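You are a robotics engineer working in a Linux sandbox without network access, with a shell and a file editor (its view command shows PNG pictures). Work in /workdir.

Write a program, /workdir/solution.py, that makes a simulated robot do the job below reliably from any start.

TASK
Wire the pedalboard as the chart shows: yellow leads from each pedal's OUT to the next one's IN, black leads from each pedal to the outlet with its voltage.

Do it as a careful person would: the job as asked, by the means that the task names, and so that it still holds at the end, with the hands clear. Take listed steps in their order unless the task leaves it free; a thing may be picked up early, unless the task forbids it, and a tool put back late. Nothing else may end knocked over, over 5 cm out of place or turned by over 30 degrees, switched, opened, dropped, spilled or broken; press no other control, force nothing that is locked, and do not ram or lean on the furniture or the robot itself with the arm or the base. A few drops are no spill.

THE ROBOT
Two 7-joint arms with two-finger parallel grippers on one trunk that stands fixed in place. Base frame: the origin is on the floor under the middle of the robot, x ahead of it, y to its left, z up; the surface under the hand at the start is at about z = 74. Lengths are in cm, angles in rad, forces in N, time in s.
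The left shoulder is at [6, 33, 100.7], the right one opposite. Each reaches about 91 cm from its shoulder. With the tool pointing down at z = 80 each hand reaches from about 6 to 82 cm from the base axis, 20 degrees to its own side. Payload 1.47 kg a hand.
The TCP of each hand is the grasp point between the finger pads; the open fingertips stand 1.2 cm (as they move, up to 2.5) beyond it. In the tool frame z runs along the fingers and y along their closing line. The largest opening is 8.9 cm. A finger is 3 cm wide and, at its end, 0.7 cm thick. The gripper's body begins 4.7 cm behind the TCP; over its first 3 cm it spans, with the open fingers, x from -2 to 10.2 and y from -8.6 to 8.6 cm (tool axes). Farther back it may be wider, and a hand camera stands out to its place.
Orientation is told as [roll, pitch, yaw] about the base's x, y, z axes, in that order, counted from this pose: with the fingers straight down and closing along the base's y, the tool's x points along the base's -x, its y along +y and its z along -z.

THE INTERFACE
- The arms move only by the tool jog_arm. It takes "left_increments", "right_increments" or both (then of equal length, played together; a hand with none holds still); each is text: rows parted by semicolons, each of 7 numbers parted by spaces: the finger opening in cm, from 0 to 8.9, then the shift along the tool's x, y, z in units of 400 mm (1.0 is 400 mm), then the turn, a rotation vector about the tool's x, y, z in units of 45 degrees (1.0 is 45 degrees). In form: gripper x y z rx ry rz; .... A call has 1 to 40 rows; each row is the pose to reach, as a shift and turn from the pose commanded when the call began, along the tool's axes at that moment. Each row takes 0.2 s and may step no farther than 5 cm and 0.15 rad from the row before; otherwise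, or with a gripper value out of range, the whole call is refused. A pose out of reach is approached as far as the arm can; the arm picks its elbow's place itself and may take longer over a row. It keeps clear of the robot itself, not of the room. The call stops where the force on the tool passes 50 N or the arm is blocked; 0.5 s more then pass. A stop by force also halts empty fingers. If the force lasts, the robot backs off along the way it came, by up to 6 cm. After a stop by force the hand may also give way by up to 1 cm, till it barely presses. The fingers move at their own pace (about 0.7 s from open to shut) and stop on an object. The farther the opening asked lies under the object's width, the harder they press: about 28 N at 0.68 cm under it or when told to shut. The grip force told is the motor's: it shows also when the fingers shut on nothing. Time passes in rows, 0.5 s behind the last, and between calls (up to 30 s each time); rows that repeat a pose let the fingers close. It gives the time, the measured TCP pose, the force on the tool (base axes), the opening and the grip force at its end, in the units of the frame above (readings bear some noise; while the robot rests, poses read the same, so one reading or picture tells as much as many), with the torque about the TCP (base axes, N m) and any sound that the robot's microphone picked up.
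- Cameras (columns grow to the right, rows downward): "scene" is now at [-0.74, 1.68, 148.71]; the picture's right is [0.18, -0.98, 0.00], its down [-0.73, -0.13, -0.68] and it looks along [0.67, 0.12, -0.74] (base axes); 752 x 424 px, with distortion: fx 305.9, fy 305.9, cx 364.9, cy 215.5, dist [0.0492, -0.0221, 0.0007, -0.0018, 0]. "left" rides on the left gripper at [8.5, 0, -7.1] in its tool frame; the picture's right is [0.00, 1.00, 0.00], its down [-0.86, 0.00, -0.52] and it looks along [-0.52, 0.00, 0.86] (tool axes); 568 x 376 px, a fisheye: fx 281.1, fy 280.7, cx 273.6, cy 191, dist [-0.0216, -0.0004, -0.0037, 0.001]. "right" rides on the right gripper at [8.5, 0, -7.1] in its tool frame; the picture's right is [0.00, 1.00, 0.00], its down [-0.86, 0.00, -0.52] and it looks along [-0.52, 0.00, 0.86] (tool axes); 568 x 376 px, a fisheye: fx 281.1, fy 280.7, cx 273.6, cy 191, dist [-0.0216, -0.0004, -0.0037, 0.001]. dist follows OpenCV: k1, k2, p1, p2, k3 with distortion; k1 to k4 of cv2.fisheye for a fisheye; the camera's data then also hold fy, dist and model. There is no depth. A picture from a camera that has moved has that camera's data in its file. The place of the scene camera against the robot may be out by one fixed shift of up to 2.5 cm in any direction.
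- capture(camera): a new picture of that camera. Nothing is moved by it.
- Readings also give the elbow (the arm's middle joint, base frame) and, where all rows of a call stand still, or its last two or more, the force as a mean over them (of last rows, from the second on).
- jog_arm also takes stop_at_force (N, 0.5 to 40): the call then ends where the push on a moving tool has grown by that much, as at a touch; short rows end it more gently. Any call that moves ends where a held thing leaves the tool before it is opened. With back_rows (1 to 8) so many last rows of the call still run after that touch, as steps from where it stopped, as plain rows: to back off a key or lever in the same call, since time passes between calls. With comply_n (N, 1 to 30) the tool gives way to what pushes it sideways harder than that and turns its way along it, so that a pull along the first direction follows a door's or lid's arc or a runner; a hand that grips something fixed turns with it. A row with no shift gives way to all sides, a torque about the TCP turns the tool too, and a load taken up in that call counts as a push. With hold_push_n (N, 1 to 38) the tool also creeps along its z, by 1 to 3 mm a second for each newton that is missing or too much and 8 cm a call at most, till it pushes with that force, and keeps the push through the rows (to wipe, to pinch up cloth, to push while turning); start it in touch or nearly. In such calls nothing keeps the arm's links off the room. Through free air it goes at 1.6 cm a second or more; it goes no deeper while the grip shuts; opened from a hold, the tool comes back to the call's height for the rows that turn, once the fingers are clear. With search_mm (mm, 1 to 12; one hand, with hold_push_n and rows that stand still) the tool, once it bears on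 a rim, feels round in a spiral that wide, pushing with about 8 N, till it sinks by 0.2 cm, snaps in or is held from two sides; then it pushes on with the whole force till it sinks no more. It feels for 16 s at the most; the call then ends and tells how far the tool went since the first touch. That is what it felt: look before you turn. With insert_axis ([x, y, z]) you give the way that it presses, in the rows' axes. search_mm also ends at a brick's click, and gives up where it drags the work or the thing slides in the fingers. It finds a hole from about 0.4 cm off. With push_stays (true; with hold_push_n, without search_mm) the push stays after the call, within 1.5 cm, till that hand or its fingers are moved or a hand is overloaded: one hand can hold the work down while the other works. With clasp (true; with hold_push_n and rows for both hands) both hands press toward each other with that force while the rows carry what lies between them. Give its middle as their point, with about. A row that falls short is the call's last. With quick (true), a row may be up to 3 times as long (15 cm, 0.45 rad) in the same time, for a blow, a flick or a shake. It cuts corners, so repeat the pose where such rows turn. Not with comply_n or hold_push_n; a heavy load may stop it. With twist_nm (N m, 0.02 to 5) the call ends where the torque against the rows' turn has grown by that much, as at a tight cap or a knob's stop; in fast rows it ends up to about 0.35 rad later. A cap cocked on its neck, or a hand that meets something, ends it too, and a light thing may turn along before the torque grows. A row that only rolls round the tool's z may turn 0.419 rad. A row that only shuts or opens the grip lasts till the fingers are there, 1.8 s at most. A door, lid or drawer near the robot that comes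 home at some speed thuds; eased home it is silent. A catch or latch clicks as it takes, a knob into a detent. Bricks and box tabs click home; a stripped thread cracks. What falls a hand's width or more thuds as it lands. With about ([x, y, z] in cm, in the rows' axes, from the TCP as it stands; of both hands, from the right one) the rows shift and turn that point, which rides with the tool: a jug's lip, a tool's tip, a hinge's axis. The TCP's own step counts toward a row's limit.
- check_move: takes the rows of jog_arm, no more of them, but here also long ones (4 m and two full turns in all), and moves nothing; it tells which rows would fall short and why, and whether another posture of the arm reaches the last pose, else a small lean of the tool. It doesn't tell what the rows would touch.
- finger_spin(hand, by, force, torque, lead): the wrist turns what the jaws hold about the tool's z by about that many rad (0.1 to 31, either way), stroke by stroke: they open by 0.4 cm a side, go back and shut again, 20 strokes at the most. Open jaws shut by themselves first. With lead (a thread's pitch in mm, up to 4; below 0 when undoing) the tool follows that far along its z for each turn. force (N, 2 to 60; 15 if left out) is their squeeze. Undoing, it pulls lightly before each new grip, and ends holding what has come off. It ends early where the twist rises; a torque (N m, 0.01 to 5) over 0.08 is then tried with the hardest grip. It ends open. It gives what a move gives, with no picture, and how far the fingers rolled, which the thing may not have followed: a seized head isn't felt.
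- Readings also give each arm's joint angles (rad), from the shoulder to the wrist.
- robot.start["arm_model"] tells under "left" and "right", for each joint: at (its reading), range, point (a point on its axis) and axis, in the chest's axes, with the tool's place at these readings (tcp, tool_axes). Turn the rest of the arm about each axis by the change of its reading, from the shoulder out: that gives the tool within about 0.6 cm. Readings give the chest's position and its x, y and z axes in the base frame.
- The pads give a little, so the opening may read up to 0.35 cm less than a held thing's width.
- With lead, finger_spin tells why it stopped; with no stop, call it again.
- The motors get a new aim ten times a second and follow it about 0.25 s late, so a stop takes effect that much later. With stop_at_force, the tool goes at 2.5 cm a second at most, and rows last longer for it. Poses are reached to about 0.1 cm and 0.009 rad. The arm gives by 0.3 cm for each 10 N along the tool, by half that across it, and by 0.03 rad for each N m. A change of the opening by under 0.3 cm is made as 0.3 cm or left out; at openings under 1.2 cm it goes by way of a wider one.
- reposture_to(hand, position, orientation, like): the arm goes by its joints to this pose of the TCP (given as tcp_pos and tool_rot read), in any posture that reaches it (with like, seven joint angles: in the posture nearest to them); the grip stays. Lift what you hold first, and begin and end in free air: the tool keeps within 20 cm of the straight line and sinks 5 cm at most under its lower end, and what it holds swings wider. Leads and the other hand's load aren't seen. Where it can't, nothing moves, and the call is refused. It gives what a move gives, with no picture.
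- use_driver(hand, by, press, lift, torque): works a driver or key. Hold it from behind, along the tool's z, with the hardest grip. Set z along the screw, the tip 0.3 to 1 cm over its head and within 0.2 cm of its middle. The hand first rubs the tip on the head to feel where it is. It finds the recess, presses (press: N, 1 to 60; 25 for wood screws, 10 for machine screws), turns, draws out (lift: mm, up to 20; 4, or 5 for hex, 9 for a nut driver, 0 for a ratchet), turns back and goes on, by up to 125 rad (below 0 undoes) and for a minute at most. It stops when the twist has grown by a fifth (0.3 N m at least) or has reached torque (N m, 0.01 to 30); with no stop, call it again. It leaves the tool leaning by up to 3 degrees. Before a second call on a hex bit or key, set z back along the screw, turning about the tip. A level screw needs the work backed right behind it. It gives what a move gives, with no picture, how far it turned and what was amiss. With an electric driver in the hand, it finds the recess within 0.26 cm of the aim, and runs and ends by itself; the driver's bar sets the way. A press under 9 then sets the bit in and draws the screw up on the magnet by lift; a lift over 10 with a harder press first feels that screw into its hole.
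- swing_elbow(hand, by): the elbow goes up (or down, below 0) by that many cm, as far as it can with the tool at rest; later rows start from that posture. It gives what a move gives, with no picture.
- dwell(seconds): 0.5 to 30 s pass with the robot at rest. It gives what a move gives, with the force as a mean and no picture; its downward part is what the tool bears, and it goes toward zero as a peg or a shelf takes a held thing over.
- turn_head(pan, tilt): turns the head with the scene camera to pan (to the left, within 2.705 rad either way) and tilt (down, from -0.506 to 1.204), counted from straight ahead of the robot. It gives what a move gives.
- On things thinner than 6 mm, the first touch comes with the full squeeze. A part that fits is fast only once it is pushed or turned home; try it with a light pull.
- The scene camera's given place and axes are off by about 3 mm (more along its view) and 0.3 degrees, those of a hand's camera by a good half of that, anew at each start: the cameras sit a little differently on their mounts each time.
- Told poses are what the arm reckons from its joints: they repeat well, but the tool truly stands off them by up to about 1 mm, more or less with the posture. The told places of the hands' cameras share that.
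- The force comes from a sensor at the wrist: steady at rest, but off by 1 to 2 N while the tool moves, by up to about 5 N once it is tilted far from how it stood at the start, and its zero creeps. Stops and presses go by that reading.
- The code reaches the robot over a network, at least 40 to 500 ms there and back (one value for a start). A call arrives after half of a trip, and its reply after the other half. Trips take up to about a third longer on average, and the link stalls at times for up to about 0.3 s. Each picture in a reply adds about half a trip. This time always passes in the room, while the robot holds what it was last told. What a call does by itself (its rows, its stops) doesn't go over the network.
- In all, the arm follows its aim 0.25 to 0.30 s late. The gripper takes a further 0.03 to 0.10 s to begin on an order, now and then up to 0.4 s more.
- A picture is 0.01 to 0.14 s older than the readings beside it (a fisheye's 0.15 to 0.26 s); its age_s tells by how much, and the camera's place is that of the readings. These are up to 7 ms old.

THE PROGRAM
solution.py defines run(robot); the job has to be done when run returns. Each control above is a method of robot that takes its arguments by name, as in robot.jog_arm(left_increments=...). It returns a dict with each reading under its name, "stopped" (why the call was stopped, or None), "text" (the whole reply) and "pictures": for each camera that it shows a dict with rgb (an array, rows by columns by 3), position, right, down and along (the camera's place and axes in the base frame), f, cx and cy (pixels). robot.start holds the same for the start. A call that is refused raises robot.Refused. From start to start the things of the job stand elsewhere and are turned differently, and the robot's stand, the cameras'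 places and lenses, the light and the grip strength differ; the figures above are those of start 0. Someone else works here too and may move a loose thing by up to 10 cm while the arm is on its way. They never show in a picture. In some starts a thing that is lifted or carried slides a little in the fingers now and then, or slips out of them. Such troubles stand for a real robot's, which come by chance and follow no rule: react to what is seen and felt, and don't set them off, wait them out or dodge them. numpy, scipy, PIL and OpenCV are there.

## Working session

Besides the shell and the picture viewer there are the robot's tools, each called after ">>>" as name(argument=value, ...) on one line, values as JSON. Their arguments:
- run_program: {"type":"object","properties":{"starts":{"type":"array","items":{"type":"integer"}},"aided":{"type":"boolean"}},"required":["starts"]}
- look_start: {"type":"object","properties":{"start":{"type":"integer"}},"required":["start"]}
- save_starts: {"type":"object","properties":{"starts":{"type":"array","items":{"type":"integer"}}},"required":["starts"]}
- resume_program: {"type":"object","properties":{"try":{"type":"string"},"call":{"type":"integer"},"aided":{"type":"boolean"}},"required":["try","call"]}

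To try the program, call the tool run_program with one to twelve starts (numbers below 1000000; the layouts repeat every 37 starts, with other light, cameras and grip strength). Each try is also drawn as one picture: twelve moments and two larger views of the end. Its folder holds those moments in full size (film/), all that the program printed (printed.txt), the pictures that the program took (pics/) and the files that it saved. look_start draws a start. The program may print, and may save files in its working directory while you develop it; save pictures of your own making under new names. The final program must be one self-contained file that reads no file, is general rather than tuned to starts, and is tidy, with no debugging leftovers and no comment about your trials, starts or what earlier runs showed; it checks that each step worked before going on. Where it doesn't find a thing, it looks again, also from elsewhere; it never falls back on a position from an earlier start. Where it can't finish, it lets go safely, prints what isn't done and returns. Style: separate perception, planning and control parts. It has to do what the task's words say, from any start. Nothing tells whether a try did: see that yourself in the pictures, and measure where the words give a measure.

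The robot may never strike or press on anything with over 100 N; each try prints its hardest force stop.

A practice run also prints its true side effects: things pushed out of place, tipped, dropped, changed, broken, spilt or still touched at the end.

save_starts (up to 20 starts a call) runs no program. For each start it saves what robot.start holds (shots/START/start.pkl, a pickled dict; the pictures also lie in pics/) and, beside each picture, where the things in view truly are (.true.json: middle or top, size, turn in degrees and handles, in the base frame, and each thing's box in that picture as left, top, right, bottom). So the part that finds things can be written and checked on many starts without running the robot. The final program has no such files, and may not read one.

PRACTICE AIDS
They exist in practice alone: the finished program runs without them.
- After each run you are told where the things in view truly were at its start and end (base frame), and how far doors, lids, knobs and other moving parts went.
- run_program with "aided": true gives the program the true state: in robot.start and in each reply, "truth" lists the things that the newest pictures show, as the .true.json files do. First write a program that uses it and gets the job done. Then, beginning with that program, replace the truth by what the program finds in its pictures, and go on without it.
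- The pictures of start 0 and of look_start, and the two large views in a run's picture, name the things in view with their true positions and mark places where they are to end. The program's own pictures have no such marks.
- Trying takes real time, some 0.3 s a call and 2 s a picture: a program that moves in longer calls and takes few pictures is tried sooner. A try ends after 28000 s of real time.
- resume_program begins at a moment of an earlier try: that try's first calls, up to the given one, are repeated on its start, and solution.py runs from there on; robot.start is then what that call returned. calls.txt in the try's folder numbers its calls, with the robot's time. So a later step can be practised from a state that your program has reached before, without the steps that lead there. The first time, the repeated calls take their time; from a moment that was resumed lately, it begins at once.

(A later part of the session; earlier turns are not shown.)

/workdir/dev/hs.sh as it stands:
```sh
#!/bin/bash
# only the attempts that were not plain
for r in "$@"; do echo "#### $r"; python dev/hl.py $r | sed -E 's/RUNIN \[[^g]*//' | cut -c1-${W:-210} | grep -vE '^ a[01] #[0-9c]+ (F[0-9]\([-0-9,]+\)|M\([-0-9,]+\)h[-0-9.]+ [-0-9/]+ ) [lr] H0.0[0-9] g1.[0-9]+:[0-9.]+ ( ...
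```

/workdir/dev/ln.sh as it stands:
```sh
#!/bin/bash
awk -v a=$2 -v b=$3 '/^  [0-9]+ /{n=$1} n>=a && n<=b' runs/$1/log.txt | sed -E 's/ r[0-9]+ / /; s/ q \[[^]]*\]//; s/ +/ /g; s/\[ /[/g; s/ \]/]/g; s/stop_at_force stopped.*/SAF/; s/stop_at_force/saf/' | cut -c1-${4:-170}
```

View /workdir/v/a.png

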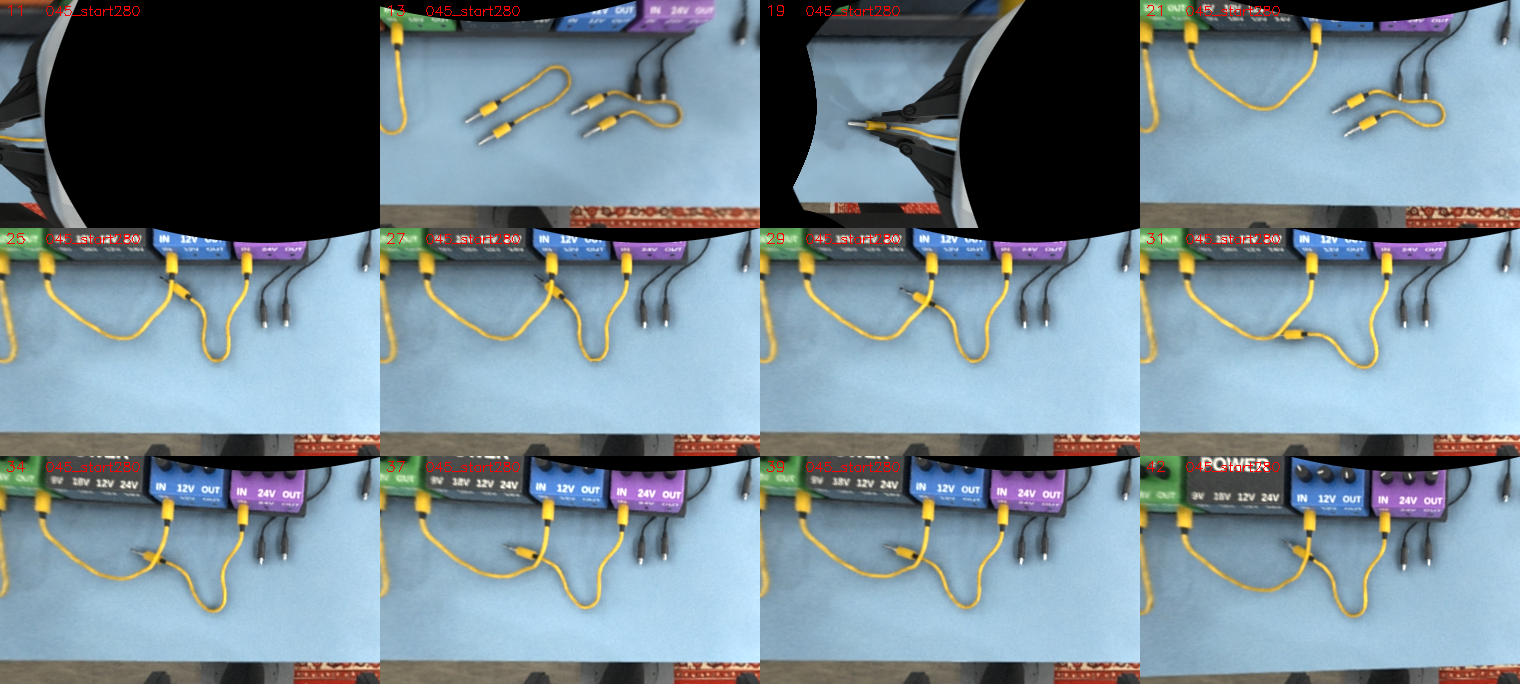

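```bash
cd /workdir; dev/ln.sh 045_start280 191 232 210
```

```text
 192 r travel0 t384 [36. -51.98 103.78] err [0.01 0.01 0.07] h-0.50/-0.50 tilt0.199 F [-0.1 0. -1.] gap 8.87 
 193 l travel0 t388 [46.21 1.26 93.03] err [0.02 -0.07 0.03] h-2.74/-2.74 tilt-0.004 F [-0.1 -0.5 -0.1] gap 8.87 
 194 l jog3 t389 [46.12 1.35 83.47] err [-0.07 0.02 -0.03] h-2.74/-2.74 tilt0.003 F [0. -0.4 0.5] gap 2.16 
 [shot 26 call 195]
 SHIFT [0.29 -0.69 0.]
 196 l jog3 t392 [46.47 0.58 78.45] err [-0.01 -0.06 0.1] h-2.74/-2.74 tilt0.005 F [-0.1 -0.3 0.2] gap 2.16 
 197 l jog8 t394 [46.5 0.74 76.49] err [0.02 0.1 0.14] h-2.74/-2.74 tilt-0.004 F [0. -0.5 0.4] gap 2.16 SAF
 198 l jog1 t395 [46.48 0.74 76.49] err [-0.02 0. 0.] h-2.74/-2.74 tilt-0.004 F [-0.3 -0.4 0.2] gap 0.40 
 199 l jog28 t402 [37.76 3.81 76.88] err [-0.01 0.03 -0.02] h-1.92/-1.92 tilt0.003 F [0.3 -0.3 0.] gap 0.40 saf 
 200 l jog1 t403 [37.78 3.8 76.9] err [0.02 -0.01 0.02] h-1.92/-1.92 tilt0.000 F [0.1 -0.3 -0.2] gap 3.47 
 201 l jog3 t405 [37.71 3.79 86.48] err [-0.07 -0.01 -0.02] h-1.92/-1.92 tilt0.004 F [-0.4 0. -0.4] gap 3.47 
 202 l jog4 t407 [37.84 3.8 93.04] err [0.06 0. 0.04] h-1.91/-1.92 tilt-0.005 F [-0.6 -0.2 -0.4] gap 8.87 
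LINK ('DELAY OUT', 'REVERB IN') attempt 2 empty ['DELAY OUT']
 203 l travel0 t410 [35.96 52.06 103.73] err [-0.03 0.05 0.02] h0.50/0.50 tilt0.203 F [-0.3 -0.1 0.1] gap 8.87 
 204 r travel0 t412 [33.52 -9.06 99.52] err [-0. 0.03 0.02] h0.00/0.00 tilt0.334 F [-0.1 -0.2 -0.4] gap 8.87 
 [shot 27 call 205]
 MATES 28.50 expected 0 [([-3.6, -7.1], 0.9, 0.7, 2.4, 20.3)]
 grasp None
TUG ('left', array([-10.19, -11.32]), array([-18.3 , -12.54]), np.float64(-3.132095157842944), np.float64(-1.5680830320161818), np.float64(2.492953375626518), 0.0, '')
 206 r travel0 t418 [35.98 -51.99 103.74] err [-0.01 0. 0.03] h-0.50/-0.50 tilt0.199 F [0.1 0. -0.3] gap 8.87 
 207 l travel0 t421 [43.29 1.74 93.02] err [-0.01 -0.08 0.02] h-3.13/-3.13 tilt-0.004 F [-0.1 -0.1 -0.5] gap 8.87 
 208 l jog3 t423 [43.28 1.85 83.46] err [-0.02 0.03 -0.04] h-3.13/-3.13 tilt0.004 F [0. -0.3 0.] gap 2.20 
 [shot 28 call 209]
 SHIFT [0.01 -0.55 0.]
 210 l jog3 t425 [43.3 1.33 78.42] err [-0. 0.06 0.07] h-3.13/-3.13 tilt0.002 F [-0.3 0. -0.2] gap 2.20 
 211 l jog8 t428 [43.35 1.18 76.49] err [0.05 -0.09 0.14] h-3.13/-3.13 tilt-0.003 F [-0.3 -0.2 0.8] gap 2.20 SAF
 212 l jog1 t429 [43.36 1.17 76.49] err [0.01 -0.01 0.] h-3.13/-3.13 tilt-0.003 F [0. -0.1 -0.1] gap 0.40 
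 213 l jog26 t435 [35.11 0.64 76.92] err [-0.08 0.06 0.02] h-1.57/-1.57 tilt0.004 F [0. -0.4 0.1] gap 0.40 saf 
 214 l jog1 t437 [35.11 0.65 76.92] err [0. 0.01 0.] h-1.57/-1.57 tilt0.004 F [-0.3 -0.3 -0.1] gap 3.47 
 215 l jog3 t438 [35.13 0.7 86.5] err [0.02 0.05 0.] h-1.57/-1.57 tilt0.005 F [-0.3 -0.4 -0.2] gap 3.47 
 216 l jog4 t440 [35.14 0.56 93.] err [0.03 -0.09 0.] h-1.57/-1.57 tilt0.004 F [-0.3 -0.1 -0.2] gap 8.87 
LINK ('DELAY OUT', 'REVERB IN') attempt 3 empty ['DELAY OUT']
 217 l travel0 t443 [35.97 52.04 103.72] err [-0.02 0.03 0.01] h0.50/0.50 tilt0.202 F [-0.5 -0.6 0.1] gap 8.87 
 218 r travel0 t445 [33.55 -8.99 99.53] err [0.03 0.1 0.03] h0.00/0.00 tilt0.333 F [-0.2 -0.2 -0.2] gap 8.87 
 [shot 29 call 219]
 MATES 28.50 expected 0 [([-5.1, -5.4], 1.1, 0.66, 2.2, 18.5)]
 grasp None
TUG ('left', array([-8.01, -9.68]), array([-16.8 , -5.22]), np.float64(-2.5540616431358076), np.float64(-1.2190171816173159), np.float64(1.8648758569379078), 0.0, '')
 220 r travel0 t450 [35.98 -52.03 103.81] err [-0.01 -0.04 0.1] h-0.50/-0.50 tilt0.197 F [0. -0.1 -0.5] gap 8.87 
 221 l travel0 t454 [45.45 3.46 93.02] err [-0.03 -0.01 0.02] h-2.56/-2.55 tilt-0.001 F [0. -0.1 0.1] gap 8.87 
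 222 l jog3 t455 [45.5 3.46 83.51] err [0.02 -0.01 0.01] h-2.55/-2.55 tilt0.005 F [0.2 -0.3 -0.4] gap 2.16 
 [shot 30 call 223]
 SHIFT [0.36 -0.54 0.]
 224 l jog3 t457 [45.92 2.92 78.32] err [0.08 -0. -0.03] h-2.55/-2.55 tilt-0.004 F [-0.3 -0.3 0.] gap 2.16 
 225 l jog7 t460 [45.79 2.88 76.5] err [-0.05 -0.04 0.15] h-2.55/-2.55 tilt-0.002 F [0.1 -0.3 0.5] gap 2.16 SAF
 226 l jog1 t461 [45.8 2.87 76.52] err [0.01 -0.01 0.02] h-2.55/-2.55 tilt0.002 F [-0.2 -0.2 0.3] gap 0.40 
 227 l jog29 t468 [36.66 7.98 76.84] err [-0.01 0.07 -0.06] h-1.22/-1.22 tilt0.003 F [-0.2 -0.7 -0.2] gap 0.40 saf 
 228 l jog1 t469 [36.65 7.99 76.84] err [-0.01 0.01 0.] h-1.22/-1.22 tilt0.003 F [-0.3 -0.5 -0.1] gap 3.47 
 229 l jog3 t470 [36.68 7.95 86.53] err [0.03 -0.04 0.03] h-1.22/-1.22 tilt0.003 F [0. -0.4 -0.2] gap 3.47 
 230 l jog4 t472 [36.69 8.03 93.04] err [0.04 0.04 0.04] h-1.22/-1.22 tilt0.004 F [-0.2 -0.5 -0.1] gap 8.87 
LINK ('DELAY OUT', 'REVERB IN') attempt 4 empty ['DELAY OUT']
 231 l travel0 t475 [36.01 52.04 103.81] err [0.02 0.03 0.1] h0.50/0.50 tilt0.203 F [0.2 -0.2 0.6] gap 8.87 
 232 r travel0 t477 [33.56 -9.01 99.56] err [0.04 0.08 0.06] h0.00/0.00 tilt0.332 F [-0.4 -0.3 -0.2] gap 8.87 
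 [shot 31 call 233]
 MATES 28.50 expected 0 [([-10.8, -4.1], 1.8, 0.62, 2.4, 16.2)]
 grasp ('right', np.float64(0.02100840336134454), np.True_, np.float64(0.6682338998502569))
```

```bash
cd /workdir; cat src/40_control.py; dev/ln.sh 045_start280 265 300 210
```

```text
# --------------------------------------------------------------------- control


class Arm:
    """One arm with its gripper and its camera; what the robot hears goes into the shared set of sounds."""
    MOST_ROWS, MOST_TURN = 40, 0.14

    def __init__(self, robot, hand, sounds):
        self.robot, self.hand, self.sounds = robot, hand, sounds
        self.side = 1 if hand == 'left' else -1
        self.shoulder = np.array(robot.start['chest position']) + [6.0, 33.0 * self.side, 0.0]
        self.reading, self.opening = robot.start, WIDE
        self.turn = -np.pi * self.side
        self.sightings, self.setbacks, self.gains = [0.0], [0.0], None
        self.aim, self.rest = None, 0.0

    def read(self, name):
        return np.array(self.reading[f'{self.hand}_{name}'], float)

    def listen(self, reply):
        self.sounds.update(sound for sound in ('snap', 'pop') if sound in str(reply.get('heard')))
        return reply

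    @property
    def axes(self):
        return tool_axes(self.read('tool_rot'))

    @property
    def pose(self):
        """The measured pose; its heading counts whole turns of the wrist."""
        x = self.axes[:, 0]
        return Pose(self.read('tcp_pos'), self.turn + wrap(bearing(x) - self.turn), np.arcsin(x[2]))

    @property
    def gap(self):
        return float(self.read('finger_gap'))

    @property
    def stopped(self):
        return bool(self.reading.get('stopped'))

    @property
    def camera_bias(self):
        """How far to the side of the fingers' middle this camera shows the plugs held there."""
        return float(np.median(self.sightings))

    def look(self):
        """A new view, in the white balance of this camera's first one."""
        picture = self.listen(self.robot.capture(camera=self.hand))['pictures'][self.hand]
        keep(self, picture)  #DEV
        view = View(picture, self.read('tcp_pos'), self.axes, self.gap, np.median(self.setbacks))
        self.gains = white_balance(view) if self.gains is None else self.gains
        view.rgb = view.rgb * self.gains
        return view

    def play(self, targets, **options):
        """Play one row for each target (place, axes); True unless the call was stopped."""
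        at, axes = self.aim or (self.read('tcp_pos'), self.axes)
        rows = []
        for place, turned in targets:
            shift = axes.T @ (place - at) / 40
            turn = Rotation.from_matrix(axes.T @ turned).as_rotvec() / (np.pi / 4)
            rows.append(' '.join(f'{value:.6f}' for value in (self.opening, *shift, *turn)))
        self.reading = self.listen(self.robot.jog_arm(**{f'{self.hand}_increments': '; '.join(rows)}, **options))
        self.aim = None
        return not self.stopped

    def jog(self, poses, **options):
        """Play one row for each pose; True unless the call was stopped."""
        whole = self.play([(pose.at, pose.axes) for pose in poses], **options)
        at, heading = self.read('tcp_pos'), bearing(self.axes[:, 0])
        self.turn = min(poses, key=lambda p: np.linalg.norm(p.at - at) + 10 * abs(wrap(p.heading - heading))).heading
        told(self, 'jog', len(poses), poses[-1], options)  #DEV
        return whole

    def nudge(self, shift, turn=np.zeros(3), shares=(1.0, 1.0)):
        """Shift and turn the aim, which a loaded arm falls short of; True unless the call was stopped."""
        at, axes = self.aim or (self.read('tcp_pos'), self.axes)
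        aims = [(at + share * shift, Rotation.from_rotvec(share * turn).as_matrix() @ axes) for share in shares]
        if self.play(aims):
            self.aim = aims[-1]
        told(self, 'nudge', len(aims), Pose(aims[-1][0], 0.0), {})  #DEV
        return bool(self.aim)

    def relax(self):
        """Stop pushing, and stay in place."""
        if self.aim:
            self.jog([self.pose.moved(share * (self.aim[0] - self.pose.at)) for share in (0.5, 0.0, 0.0)])

    def move(self, *waypoints, opening=None, step=4.0, **options):
        """Go through the waypoints in straight lines; True if the last one was reached."""
        self.opening = self.opening if opening is None else opening
        poses, last = [], self.pose
        for goal in waypoints:
            turn = np.hypot(goal.heading - last.heading, goal.tilt - last.tilt)
            count = int(np.ceil(max(np.linalg.norm(goal.at - last.at) / step, turn / self.MOST_TURN, 1)))
            poses += [last.toward(goal, k / count) for k in range(1, count + 1)]
            last = goal
        for first in range(0, len(poses), self.MOST_ROWS):
            if not self.jog(poses[first:first + self.MOST_ROWS], **options):
                return False
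        return self.is_at(last)

    def is_at(self, pose, within=0.5):
        now = self.pose
        return np.linalg.norm(now.at - pose.at) < within and abs(now.heading - pose.heading) < 0.05

    def grip(self, opening):
        self.move(self.pose, opening=opening)

    def travel(self, pose):
        """Take the empty hand to a pose well above the table, with the elbow up and the wrist unwound."""
        azimuth = bearing(pose.at - self.shoulder)
        roll = np.clip(pose.heading - azimuth, -3.0, 3.0)
        like = [-self.side * azimuth, 0.3, 0.0, 2.0, 0.0, 0.7, self.side * roll]
        try:
            self.reading = self.listen(self.robot.reposture_to(
                hand=self.hand, position=pose.at.tolist(), like=like,
                orientation=[0.0, pose.tilt, float(wrap(pose.heading + np.pi))]))
        except self.robot.Refused as why:
            log('REFUSED', why); _CALLS[0] += 1  #DEV
            return self.move(pose)
        self.turn = pose.heading
        told(self, 'travel', 0, pose, {})  #DEV
        return self.is_at(pose)

    def settle(self, pose):
        """Take out what the last move left over, and note the force at rest."""
        for _ in range(2):
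            if np.linalg.norm(self.pose.at - pose.at) > 0.1:
                self.jog([pose])
        self.rest = self.read('force')

    def lower(self, pose, force=8.0):
        """Come down to the pose, ever more slowly and feeling the way; gives how far above it the hand ended."""
        above = self.pose.at[2] - pose.at[2]
        if above > 2.5:
            self.move(pose.moved(2.0 * UP), step=2.5)
        creep = [pose.moved(rise * UP) for rise in (0.5, 0.36, 0.24, 0.12) if rise < above]
        self.move(*creep, pose, step=0.5, stop_at_force=force)
        return self.pose.at[2] - pose.at[2]

    def come_round(self, pose, opening, run):
        """Bring the open fingers down to the pose, or so far ahead of it and then back; True if nothing bars them."""
        landing = pose.moved(run * ahead(pose.heading))
        self.move(landing.moved(5.0 * UP), landing.moved(2.0 * UP), opening=opening, step=2.5)
        if run:
            self.move(landing.moved(0.25 * UP), pose.moved(0.25 * UP), step=0.5, stop_at_force=6.0)
        return not self.stopped and self.lower(pose) < 0.3

    def drag(self, start, *waypoints):
        """Take what the fingers pinch along and release it; if it snags, give slack to any loop that they caught."""
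        self.move(start, *waypoints, step=0.5, stop_at_force=5.0)
        snagged = np.linalg.norm((self.pose.at - waypoints[-1].at)[:2]) > 1.0
        self.grip(3.5)
        if snagged:
            share = 3.0 / max(np.linalg.norm(start.at - self.pose.at), 3.0)
            self.move(self.pose.toward(start, share), step=0.5, stop_at_force=8.0)

    def withdraw(self):
        """Take the fingers straight up clear of the board, and open them wide there so that no cord stays caught."""
        pose = self.pose
        if pose.at[2] < TABLE_Z + CLEAR_RISE - 0.5:
            pose = pose.risen(CLEAR_RISE)
            self.move(pose)
        if pose.at[2] < TABLE_Z + TRAVEL_RISE - 0.5:
            self.move(pose, within_reach(self.shoulder, pose.risen(TRAVEL_RISE)), opening=WIDE, step=2.5)

    def let_go(self, kind):
        self.grip(2 * kind.radius + 0.7)
        self.withdraw()

    def touch_down(self, pose):
        """Set the shut fingers gently down at this pose; True if something bears them there."""
        self.move(pose.moved(2.8 * UP), opening=0.0, step=2.5)
        if self.lower(pose.moved(0.5 * UP), 4.0) > 0.3:
            return False
        self.move(pose.moved(-0.7 * UP), step=0.12, stop_at_force=4.0)
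        return self.stopped

    def press_down(self, backward):
        """Press with 25 to 35 N on what the fingers rest on, drawing a little backward, until relaxed."""
        way = 0.21 * (backward - ahead(self.pose.heading)) - UP
        return any(self.nudge(depth * way / np.linalg.norm(way), shares=(0.5, 1.0, 1.0)) for depth in (3.25, 2.6))

    def push_home(self, home, pin, most):
        """Push the plug on in small steps, straight and giving way to side loads, until it snaps in or sticks."""
        way = ahead(home.heading)
        for _ in range(16):
            force = self.read('force') - self.rest
            push, short = -force @ way, (home.at - self.pose.at) @ way
            log('  PUSH', short, force, self.pose.tilt - home.tilt, self.pose.heading - home.heading, self.gap, 'other', np.array(self.reading[('left' if self.side < 0 else 'right') + '_force']))  #DEV
            if 'snap' in self.sounds or short < -0.8 or push > (most if short < pin - 0.35 else 14.0):
                break
            straighten = 0.7 * Rotation.from_matrix(home.axes @ self.axes.T).as_rotvec()
            if not self.nudge(0.4 * way + (force + push * way) / 22, straighten):
                break
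        self.relax()
 266 r travel0 t541 [35.99 -52.02 103.7] err [0. -0.03 -0.01] h-0.50/-0.50 tilt0.202 F [-0.6 -0.1 -0.6] gap 8.87 
 267 l travel0 t544 [44.65 11.23 93.05] err [0.01 -0.04 0.05] h-1.89/-1.89 tilt-0.004 F [-0.2 -0.2 -0.2] gap 8.87 
 268 l jog3 t546 [44.66 11.23 83.45] err [0.02 -0.04 -0.05] h-1.89/-1.89 tilt0.004 F [0. -0.2 0.1] gap 2.39 
 [shot 40 call 269]
 SHIFT [0.09 -0.31 0.]
 270 l jog3 t548 [44.72 10.99 78.39] err [-0.01 0.03 0.04] h-1.89/-1.89 tilt0.003 F [-0.2 -0.5 0.] gap 2.39 
 271 l jog8 t551 [44.76 10.95 76.5] err [0.03 -0.01 0.15] h-1.89/-1.89 tilt-0.004 F [-0.4 -0.4 0.4] gap 2.39 SAF
 272 l jog1 t552 [44.77 10.95 76.5] err [0.01 0. 0.] h-1.89/-1.89 tilt-0.004 F [-0.1 -0.5 0.] gap 1.40 
 273 l jog28 t556 [41.5 11.5 78.8] err [6.45 -0.82 1.9] h-1.58/-1.10 tilt0.007 F [2.7 -0.3 0.2] gap 1.40 SAF
 274 l jog1 t557 [41.5 11.51 78.81] err [0. 0.01 0.01] h-1.58/-1.58 tilt0.009 F [3. -0.4 0.6] gap 3.53 
 275 l jog7 t560 [44.26 10.99 78.31] err [-0.18 -0.02 -0.22] h-1.86/-1.86 tilt-0.005 F [-0.2 -0.4 -0.1] gap 3.44 saf 
 276 l jog3 t561 [44.27 10.99 86.56] err [0.01 0. 0.06] h-1.86/-1.86 tilt-0.007 F [0.1 -0.1 -0.4] gap 3.44 
 277 l jog4 t563 [44.31 11.03 92.99] err [0.05 0.04 -0.01] h-1.87/-1.86 tilt0.000 F [-0.3 0.2 0.1] gap 8.87 
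LINK ('DELAY OUT', 'REVERB IN') attempt 8 empty ['DELAY OUT']
 278 l travel0 t566 [35.93 52.01 103.72] err [-0.06 0. 0.01] h0.50/0.50 tilt0.203 F [0. -0.2 0.4] gap 8.87 
 279 r travel0 t569 [47.11 -6.27 93.02] err [-0. -0.09 0.02] h0.00/0.00 tilt0.100 F [0. -0.2 -0.4] gap 8.87 
 280 r jog2 t572 [47.11 -6.09 86.45] err [-0. 0.09 -0.02] h0.00/0.00 tilt0.096 F [-0.1 0.2 -0.6] gap 2.29 
 [shot 41 call 281]
BOARD [55.3 13.21 -3.76] -0.03
STEADY [4.89 -1.72] -0.38 0.10
 282 l travel0 t574 [60.12 11.17 92.91] err [-0.01 -0.14 -0.09] h-0.38/-0.38 tilt0.100 F [-0.7 -0.6 -0.3] gap 8.87 
 283 l jog3 t576 [60.16 11.49 86.53] err [0.03 0.18 0.12] h-0.38/-0.38 tilt0.096 F [-0.4 -0.1 -0.2] gap 0.00 
 284 l jog8 t579 [60.11 11.25 84.11] err [-0.02 -0.06 0.] h-0.38/-0.38 tilt0.105 F [-0.2 -0.7 0.] gap 0.00 saf 
 285 l jog11 t581 [60.13 11.25 83.67] err [0. -0.06 0.76] h-0.38/-0.38 tilt0.105 F [-0.5 -0.3 0.8] gap 0.00 SAF
 286 r jog2 t583 [51.98 -6. 86.41] err [-0. 0.01 -0.04] h-0.04/-0.04 tilt0.098 F [0.3 0. -0.5] gap 2.29 
 287 r jog2 t584 [52.14 -6.04 83.87] err [0.16 -0.03 1.17] h-0.04/-0.04 tilt0.103 F [-8.1 -5.4 20.3] gap 2.39 
 288 r jog10 t585 [52.09 -6.07 83.88] err [0.11 -0.06 3.18] h-0.04/-0.04 tilt0.099 F [-2.3 -1.3 4.4] gap 2.32 SAF
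ANEW REVERB IN False
 289 r jog1 t587 [52.1 -6.2 83.9] err [0.01 -0.13 0.02] h-0.04/-0.04 tilt0.098 F [-3.5 -3.6 4.9] gap 2.09 
 290 r jog1 t588 [52.05 -6.04 86.34] err [-0.05 0.16 -0.16] h-0.03/-0.04 tilt0.103 F [-0.3 -0.1 -0.8] gap 2.00 
 291 r jog4 t590 [52.12 -6.2 93.12] err [0.02 0. 0.12] h-0.04/-0.04 tilt0.098 F [0.2 0. -0.1] gap 8.87 
LINK ('DELAY OUT', 'REVERB IN') attempt 9 empty ['DELAY OUT']
 292 l jog1 t591 [60.08 11.26 86.46] err [-0.05 0.01 -0.04] h-0.38/-0.38 tilt0.105 F [0.1 0. 0.] gap 0.00 
 293 l jog4 t593 [60.1 11.27 93.08] err [-0.03 0.02 0.08] h-0.38/-0.38 tilt0.103 F [-0.5 -0.4 -0.4] gap 8.87 
 294 l travel0 t596 [36.08 51.96 103.77] err [0.09 -0.05 0.06] h0.50/0.50 tilt0.198 F [-0.5 -0.4 0.3] gap 8.87 
 295 r travel0 t598 [34.46 -8.26 99.49] err [-0.03 -0.04 -0.01] h-0.03/-0.04 tilt0.331 F [0. -0.4 -0.6] gap 8.87 
 [shot 42 call 296]
MOVED
 297 r travel0 t601 [35.98 -52.03 103.69] err [-0.01 -0.04 -0.02] h-0.50/-0.50 tilt0.199 F [0.2 -0.2 -0.7] gap 8.87 
 298 l travel0 t603 [52.07 29.94 99.97] err [0.07 -0.06 -0.03] h-0.00/0.00 tilt0.546 F [-0.7 -0.1 0.5] gap 8.87 
 [shot 43 call 299]
 300 l travel0 t605 [36.08 51.99 103.76] err [0.09 -0.02 0.05] h0.50/0.50 tilt0.204 F [0. 0. 0.2] gap 8.87 
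```

```bash
cd /workdir; dev/ln.sh 045_start280 744 800 170 | grep -v travel
```

```text
 746 r jog3 t1714 [44.2 -13.22 83.48] err [-0.02 0.02 -0.02] h3.34/3.34 tilt-0.002 F [0.4 0.1 -0.7] gap 2.20 
 [shot 110 call 747]
 SHIFT [0.08 -0.33 0.]
 748 r jog3 t1716 [44.28 -13.63 78.35] err [-0.02 -0.05 0.] h3.34/3.34 tilt-0.002 F [0.2 -0.3 -0.4] gap 2.20 
 749 r jog8 t1719 [44.36 -13.52 76.52] err [0.06 0.06 0.17] h3.34/3.34 tilt0.005 F [-0.2 -0.3 -0.2] gap 2.20 SAF
 750 r jog1 t1720 [44.36 -13.52 76.53] err [0. 0. 0.01] h3.34/3.34 tilt0.005 F [0.3 -0.1 -0.6] gap 1.15 
 751 r jog26 t1722 [44.51 -13.56 77.41] err [6.3 6.49 0.51] h3.34/3.34 tilt0.003 F [3.4 0. -3.2] gap 1.15 SAF
 752 r jog1 t1724 [44.34 -13.5 77.39] err [-0.17 0.06 -0.02] h3.34/3.34 tilt0.005 F [0.1 -0.1 -0.6] gap 3.44 
 753 r jog3 t1725 [44.33 -13.55 78.51] err [-0.03 -0.03 0.01] h3.34/3.34 tilt0.005 F [0.3 0.1 -0.8] gap 3.44 saf 
 754 r jog2 t1727 [44.28 -13.62 86.55] err [-0.05 -0.07 0.05] h3.34/3.34 tilt0.003 F [0.2 0. -0.5] gap 3.44 
 755 r jog4 t1728 [44.39 -13.54 92.99] err [0.06 0.01 -0.01] h3.34/3.34 tilt0.005 F [0.3 -0.1 -0.6] gap 8.87 
LINK ('DELAY 12V', 'POWER 12V') attempt 1 empty ['DELAY 12V', 'POWER 12V']
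 [shot 111 call 757]
FIRST 2 [-4.37 -26.95] -2.92 twin [-5.28 -21.94] cost 9.47 None [9.5, 9.9]
TUG ('right', array([-5.24, -27.17]), array([-15., -30.]), np.float64(3.3607932187734786), np.float64(3.3607932187734786), np.float64(2.1810763773609048), 0.0, 'PLUG')
 759 r jog3 t1744 [44.23 -13.39 83.46] err [0.02 0.04 -0.04] h3.37/3.36 tilt-0.004 F [0.2 0.1 -0.8] gap 2.16 
 [shot 112 call 760]
 SHIFT [0.1 -0.43 0.]
 761 r jog3 t1746 [44.33 -13.88 78.36] err [0.02 -0.03 0.01] h3.36/3.36 tilt0.003 F [0.5 -0.3 -0.5] gap 2.16 
 762 r jog8 t1748 [44.23 -13.79 76.52] err [-0.08 0.06 0.17] h3.36/3.36 tilt0.002 F [0.2 -0.7 -0.3] gap 2.16 SAF
 763 r jog1 t1750 [44.26 -13.89 76.53] err [0.03 -0.1 0.01] h3.36/3.36 tilt0.002 F [0.4 -0.2 -0.6] gap 1.15 
 764 r jog29 t1752 [44.47 -13.85 77.48] err [10.12 2.06 0.58] h3.36/3.36 tilt0.002 F [3.6 0.2 -3.6] gap 1.15 SAF
 765 r jog1 t1754 [44.29 -13.8 77.54] err [-0.18 0.05 0.06] h3.36/3.36 tilt0.003 F [0.6 -0.3 -0.8] gap 3.44 
 766 r jog2 t1755 [44.19 -13.95 78.45] err [-0.07 -0.06 -0.05] h3.36/3.36 tilt0.003 F [0.4 -0.2 -0.7] gap 3.44 saf 
 767 r jog3 t1757 [44.16 -13.9 86.51] err [-0.03 0.05 0.01] h3.36/3.36 tilt-0.004 F [0.2 0. -0.8] gap 3.44 
 768 r jog4 t1758 [44.22 -13.97 93.] err [0.03 -0.02 0.] h3.36/3.36 tilt0.002 F [0.2 -0.5 -0.8] gap 8.84 
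LINK ('DELAY 12V', 'POWER 12V') attempt 2 empty ['DELAY 12V', 'POWER 12V']
 [shot 113 call 770]
FIRST 2 [-4.38 -27.16] -2.90 twin [-5.38 -21.93] cost 9.31 None [9.3, 9.8]
TUG ('right', array([-4.38, -27.16]), array([-8., -38.]), np.float64(3.3838305550369405), np.float64(3.3838305550369405), np.float64(2.0708295481639194), 0.0, 'PLUG')
 772 r jog3 t1774 [45.1 -13.44 83.46] err [0.04 0.01 -0.04] h3.38/3.38 tilt-0.002 F [0.5 -0.2 -0.7] gap 2.23 
 [shot 114 call 773]
 SHIFT [0.14 -0.39 0.]
 774 r jog3 t1776 [45.13 -13.81 78.36] err [-0.07 0.03 0.01] h3.38/3.38 tilt0.000 F [0.3 -0.1 -0.8] gap 2.23 
 775 r jog8 t1779 [45.19 -13.81 76.53] err [-0.01 0.03 0.18] h3.38/3.38 tilt0.000 F [0.4 -0.6 -0.2] gap 2.23 SAF
 776 r jog1 t1780 [45.18 -13.81 76.53] err [-0.01 0. 0.] h3.38/3.38 tilt0.000 F [0.2 -0.3 -0.6] gap 1.15 
 777 r jog31 t1782 [45.4 -13.85 77.41] err [4.33 10.3 0.51] h3.38/3.38 tilt-0.002 F [2.4 0. -2.9] gap 1.15 SAF
 778 r jog1 t1783 [45.16 -13.79 77.39] err [-0.24 0.06 -0.02] h3.38/3.38 tilt-0.002 F [0.2 -0.6 -0.7] gap 3.44 
 779 r jog3 t1785 [45.29 -13.87 78.55] err [0.11 -0.06 0.05] h3.38/3.38 tilt-0.004 F [0.1 -0.3 -0.6] gap 3.44 saf 
 780 r jog2 t1786 [45.26 -13.88 86.49] err [-0.03 -0.01 -0.01] h3.38/3.38 tilt-0.002 F [0.4 0. -0.7] gap 3.44 
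 781 r jog4 t1788 [45.3 -13.85 93.] err [0.01 0.02 0.] h3.38/3.38 tilt0.000 F [0.7 0. -1.] gap 8.87 
LINK ('DELAY 12V', 'POWER 12V') attempt 3 empty ['DELAY 12V', 'POWER 12V']
 [shot 115 call 783]
FIRST 2 [-5.43 -21.94] -3.10 twin [-4.36 -27.35] cost 9.77 None [9.8, 10.3]
TUG ('right', array([-6.94, -22.06]), array([-16.62, -21.05]), np.float64(0.03933870720402588), np.float64(0.03933870720402588), np.float64(3.6800431661017057), 0.25, 'PL
 785 r jog3 t1800 [42.73 -8.29 83.4] err [0.05 -0.04 -0.1] h0.04/0.04 tilt0.251 F [0. -0.1 -0.9] gap 2.16 
 [shot 116 call 786]
 SHIFT [0.23 -0.18 0.]
 787 r jog2 t1802 [42.88 -8.44 78.66] err [-0.03 -0.01 0.09] h0.04/0.04 tilt0.251 F [0.3 -0.9 -0.6] gap 2.16 
 788 r jog8 t1804 [42.98 -8.48 77.09] err [0.07 -0.05 0.52] h0.04/0.04 tilt0.253 F [1. -1.1 1.3] gap 2.12 SAF
 789 r jog1 t1806 [42.85 -8.52 77.14] err [-0.13 -0.04 0.05] h0.04/0.04 tilt0.253 F [0.4 -2.3 1.3] gap 1.08 
 790 r jog26 t1807 [42.95 -8.37 77.22] err [9.91 -1.46 0.1] h0.04/0.04 tilt0.253 F [0.2 -1.5 -0.4] gap 0.29 SAF
 791 r jog1 t1808 [42.94 -8.41 77.35] err [-0.01 -0.04 0.13] h0.04/0.04 tilt0.253 F [1. -0.7 1.6] gap 3.44 
 792 r jog3 t1810 [42.81 -8.47 78.43] err [-0.04 0.05 -0.07] h0.04/0.04 tilt0.255 F [0.2 -0.7 -0.7] gap 3.47 saf 
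 793 r jog3 t1811 [42.78 -8.52 86.49] err [-0.03 -0.05 -0.01] h0.04/0.04 tilt0.255 F [0.1 -0.8 -0.8] gap 3.47 
 794 r jog4 t1813 [42.81 -8.47 92.98] err [0. 0. -0.02] h0.04/0.04 tilt0.255 F [0.2 -1. -0.6] gap 8.84 
LINK ('DELAY 12V', 'POWER 12V') attempt 4 empty ['DELAY 12V', 'POWER 12V']
 [shot 117 call 796]
FIRST 2 [-5.51 -24.3] -2.72 twin [-4.34 -27.37] cost 6.75 None [6.7, 10.6]
TUG ('right', array([-6.87, -24.97]), array([-15.56, -25.27]), np.float64(0.42107803101457364), np.float64(0.42107803101457364), np.float64(2.3539884724757947), 0.25, 'PL
 798 r jog3 t1823 [42.57 -11.17 83.56] err [-0.08 -0. 0.06] h0.42/0.42 tilt0.253 F [0.1 -0.6 -0.5] gap 2.23 
 [shot 118 call 799]
 SHIFT [-0.27 -0.08 0.]
 800 r jog2 t1825 [42.42 -11.28 78.53] err [0.04 -0.04 -0.04] h0.42/0.42 tilt0.250 F [0.1 -0.5 -0.4] gap 2.23 
```

```bash
cd /workdir; python -m dev.t_f -24,20,-50,-6 045s280:78 80 82 84 86 109 111 113 115 117 119 121
```

```text
(no output)
```

View /workdir/v/a.png

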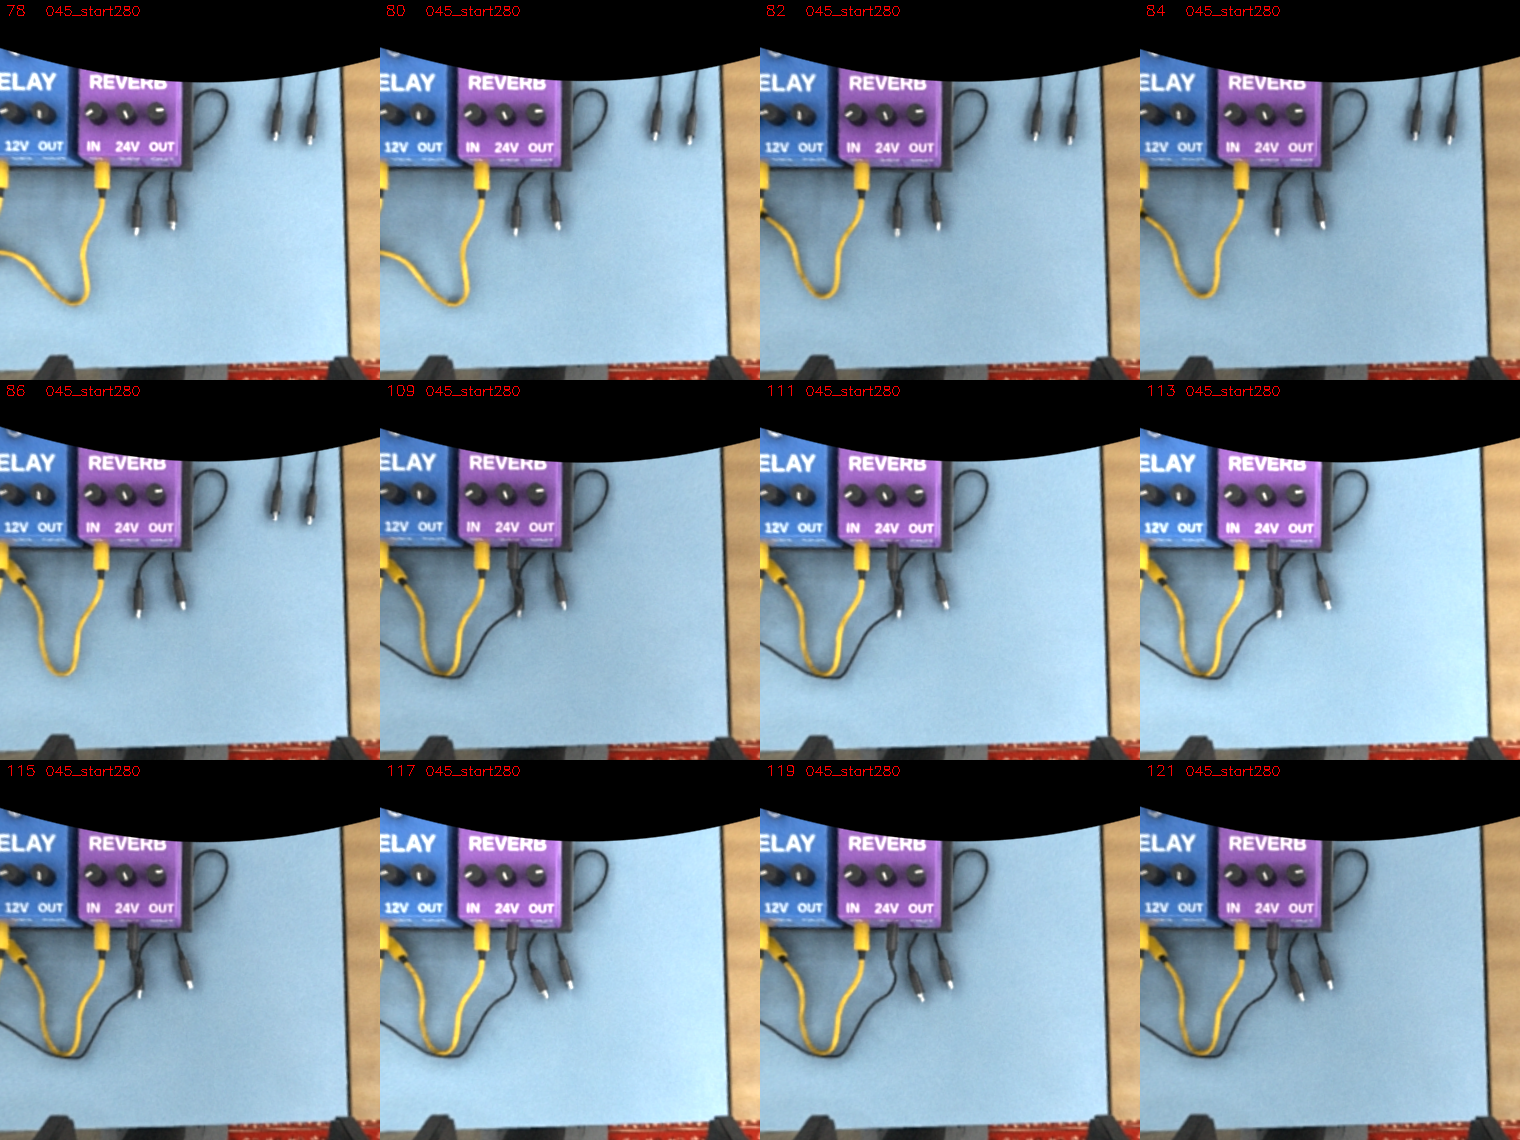

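```bash
cd /workdir; ls runs | awk -F'_start' '{ if ($2 % 37 == 21) print }'; for r in $(ls runs | awk -F'_start' '{ if ($2 % 37 == 21) print }'); do [ -f runs/$r/log.txt ] && [ $r != 045_start280 ] && W=200 dev/hs.sh $r | grep -A12 -E "^####|REVERB 24V|DELAY 12V" | head -40; done
```

```text
011_start21
035_start132
045_start280
#### 011_start21
 #0c2 Board(x=54.0, y=12.5, heading=0.0) Board(x=53.20406108128925, y=12.723363197264995, heading=0.0 Board(x=53.189471174097044, y=12.915683081953176, heading=0.
#### 035_start132
 #0c3 ORDER 6 [('FUZZ OUT', 28), ('PHASER OUT', 1), ('DELAY OUT', 
== DELAY OUT, REVERB IN
 a1 #23c181 M(-4,-8)h-2.3 19/-4 M(-4,-8)h1.1 4/21  nograsp TUG(-9,-12>-16,-11)
 a2 #26c197 M(-3,-8)h0.9 2/22  nograsp TUG(-12,-11>-18,-14)
 a3 #28c211 M(-10,-4)h1.6 2/22  r H0.16 
 a4 #30c218 M(-9,-4)h1.6 2/22  r TUG(-10,-9>-17,-5)
 a5 #32c232 M(-15,-4)h2.0 2/23  r H0.00 g1.40:2.40 g1.36:2.35 SNAP
== FUZZ 9V, POWER 9V
 a0 #36c273 F4(0,35) nograsp TUG(-0,35>-9,35)
 a1 #38c285 F4(-8,35) l H0.00 g1.16:2.22 hoist LANDING [-19. -4.] g1.16:2.27 nosnap search nosnap search nosnap SETDOWN [-12.74 23.09]
 a2 #44c351 F3(-13,24)notwin l H0.00 g1.20:2.06 hoist LANDING [-21. 2.] g1.20:1.92 SNAP
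 a3 #48c389 M- M- M- M-  nograsp TUG(-20,7>-19,7)
--
== REVERB 24V, POWER 24V
 a0 #57c440 F4(-7,-25) r H0.00 g1.20:2.24 hoist LANDING [-18. 5.] g1.16:1.87 nosnap search nosnap search SNAP
 a1 #61c491 M- M- M- M(-25,-1)h2.8 6/16  l H0.00 g1.20:2.35 g1.20:2.32 SNAP
== PHASER 18V, POWER 18V
 a1 #72c567 M(-11,18)h1.9 4/21  l H0.05 
 a2 #74c576 M(-11,18)h1.9 4/21  l H0.06 
 a3 #76c585 M(-11,18)h1.9 4/21  l TUG(-9,11>-19,1)
 a4 #78c597 M(-11,18)h1.9 6/19  l TUG(-12,6>-15,12)
 a5 #80c609 M(-10,18)h1.8 4/16  l Hnone
 a6 #82c616 M(-10,18)h1.8 4/14  l Hnone
 a7 #84c623 M(-10,18)h1.7 4/21  l TUG(-9,17>-12,-8)
 a8 #86c636 ANEW PHASER 18V True STOP@647[ the held thing left the tool;] g0.00:NO nosnap
 a9 #89c675 M(-10,18)h1.7 3/22  l TUG(-13,6>-14,16)
```

```bash
cd /workdir; W=200 dev/hs.sh 035_start132 | tail -22; python -m dev.t_f -24,20,-50,-6 035s132:21 23 57 045s280:21 25 39 42 78; cp v/a.png v/b.png; ls runs/045_start280 runs/045_start280/film | head -40
```

```text
 a2 #44c351 F3(-13,24)notwin l H0.00 g1.20:2.06 hoist LANDING [-21. 2.] g1.20:1.92 SNAP
 a3 #48c389 M- M- M- M-  nograsp TUG(-20,7>-19,7)
 a4 #53c407 M(-22,0)h-2.0 4/21  l H0.00 g1.20:2.17 g1.20:2.14 SNAP
== REVERB 24V, POWER 24V
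 a0 #57c440 F4(-7,-25) r H0.00 g1.20:2.24 hoist LANDING [-18. 5.] g1.16:1.87 nosnap search nosnap search SNAP
 a1 #61c491 M- M- M- M(-25,-1)h2.8 6/16  l H0.00 g1.20:2.35 g1.20:2.32 SNAP
== PHASER 18V, POWER 18V
 a1 #72c567 M(-11,18)h1.9 4/21  l H0.05 
 a2 #74c576 M(-11,18)h1.9 4/21  l H0.06 
 a3 #76c585 M(-11,18)h1.9 4/21  l TUG(-9,11>-19,1)
 a4 #78c597 M(-11,18)h1.9 6/19  l TUG(-12,6>-15,12)
 a5 #80c609 M(-10,18)h1.8 4/16  l Hnone
 a6 #82c616 M(-10,18)h1.8 4/14  l Hnone
 a7 #84c623 M(-10,18)h1.7 4/21  l TUG(-9,17>-12,-8)
 a8 #86c636 ANEW PHASER 18V True STOP@647[ the held thing left the tool;] g0.00:NO nosnap
 a9 #89c675 M(-10,18)h1.7 3/22  l TUG(-13,6>-14,16)
 a10 #91c687 M(-4,17)h0.9 5/20  nograsp TUG(-17,8>-18,15)
 a11 #93c699 M- M- M(-5,14)h0.7 4/15  nograsp TUG(-11,9>-15,-1)
 a12 #97c717 M- M- M(-4,14)h0.9 4/21  nograsp TUG(-14,4>-21,8)
 a13 #101c733 M(-10,-1)h-0.9 3/15  l H0.22 
 a14 #103c740 M(-10,-1)h-1.1 6/9 M(-10,-1)h-1.2 13/11  l TUG(-19,11>-12,20)
 a15 #107c756 M(-18,6)h-1.6 5/20  l H0.00 g1.20:2.04 g1.20:1.89 nosnap search SNAP
runs/045_start280:
calls.txt
film
film.png
log.txt
pics
printed.txt
shot000.pkl
shot001.pkl
shot002.pkl
shot003.pkl
shot004.pkl
shot005.pkl
shot006.pkl
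shot007.pkl
shot008.pkl
shot009.pkl
shot010.pkl
shot011.pkl
shot012.pkl
shot013.pkl
shot014.pkl
shot015.pkl
shot016.pkl
shot017.pkl
shot018.pkl
shot019.pkl
shot020.pkl
shot021.pkl
shot022.pkl
shot023.pkl
shot024.pkl
shot025.pkl
shot026.pkl
shot027.pkl
shot028.pkl
shot029.pkl
shot030.pkl
shot031.pkl
shot032.pkl
```

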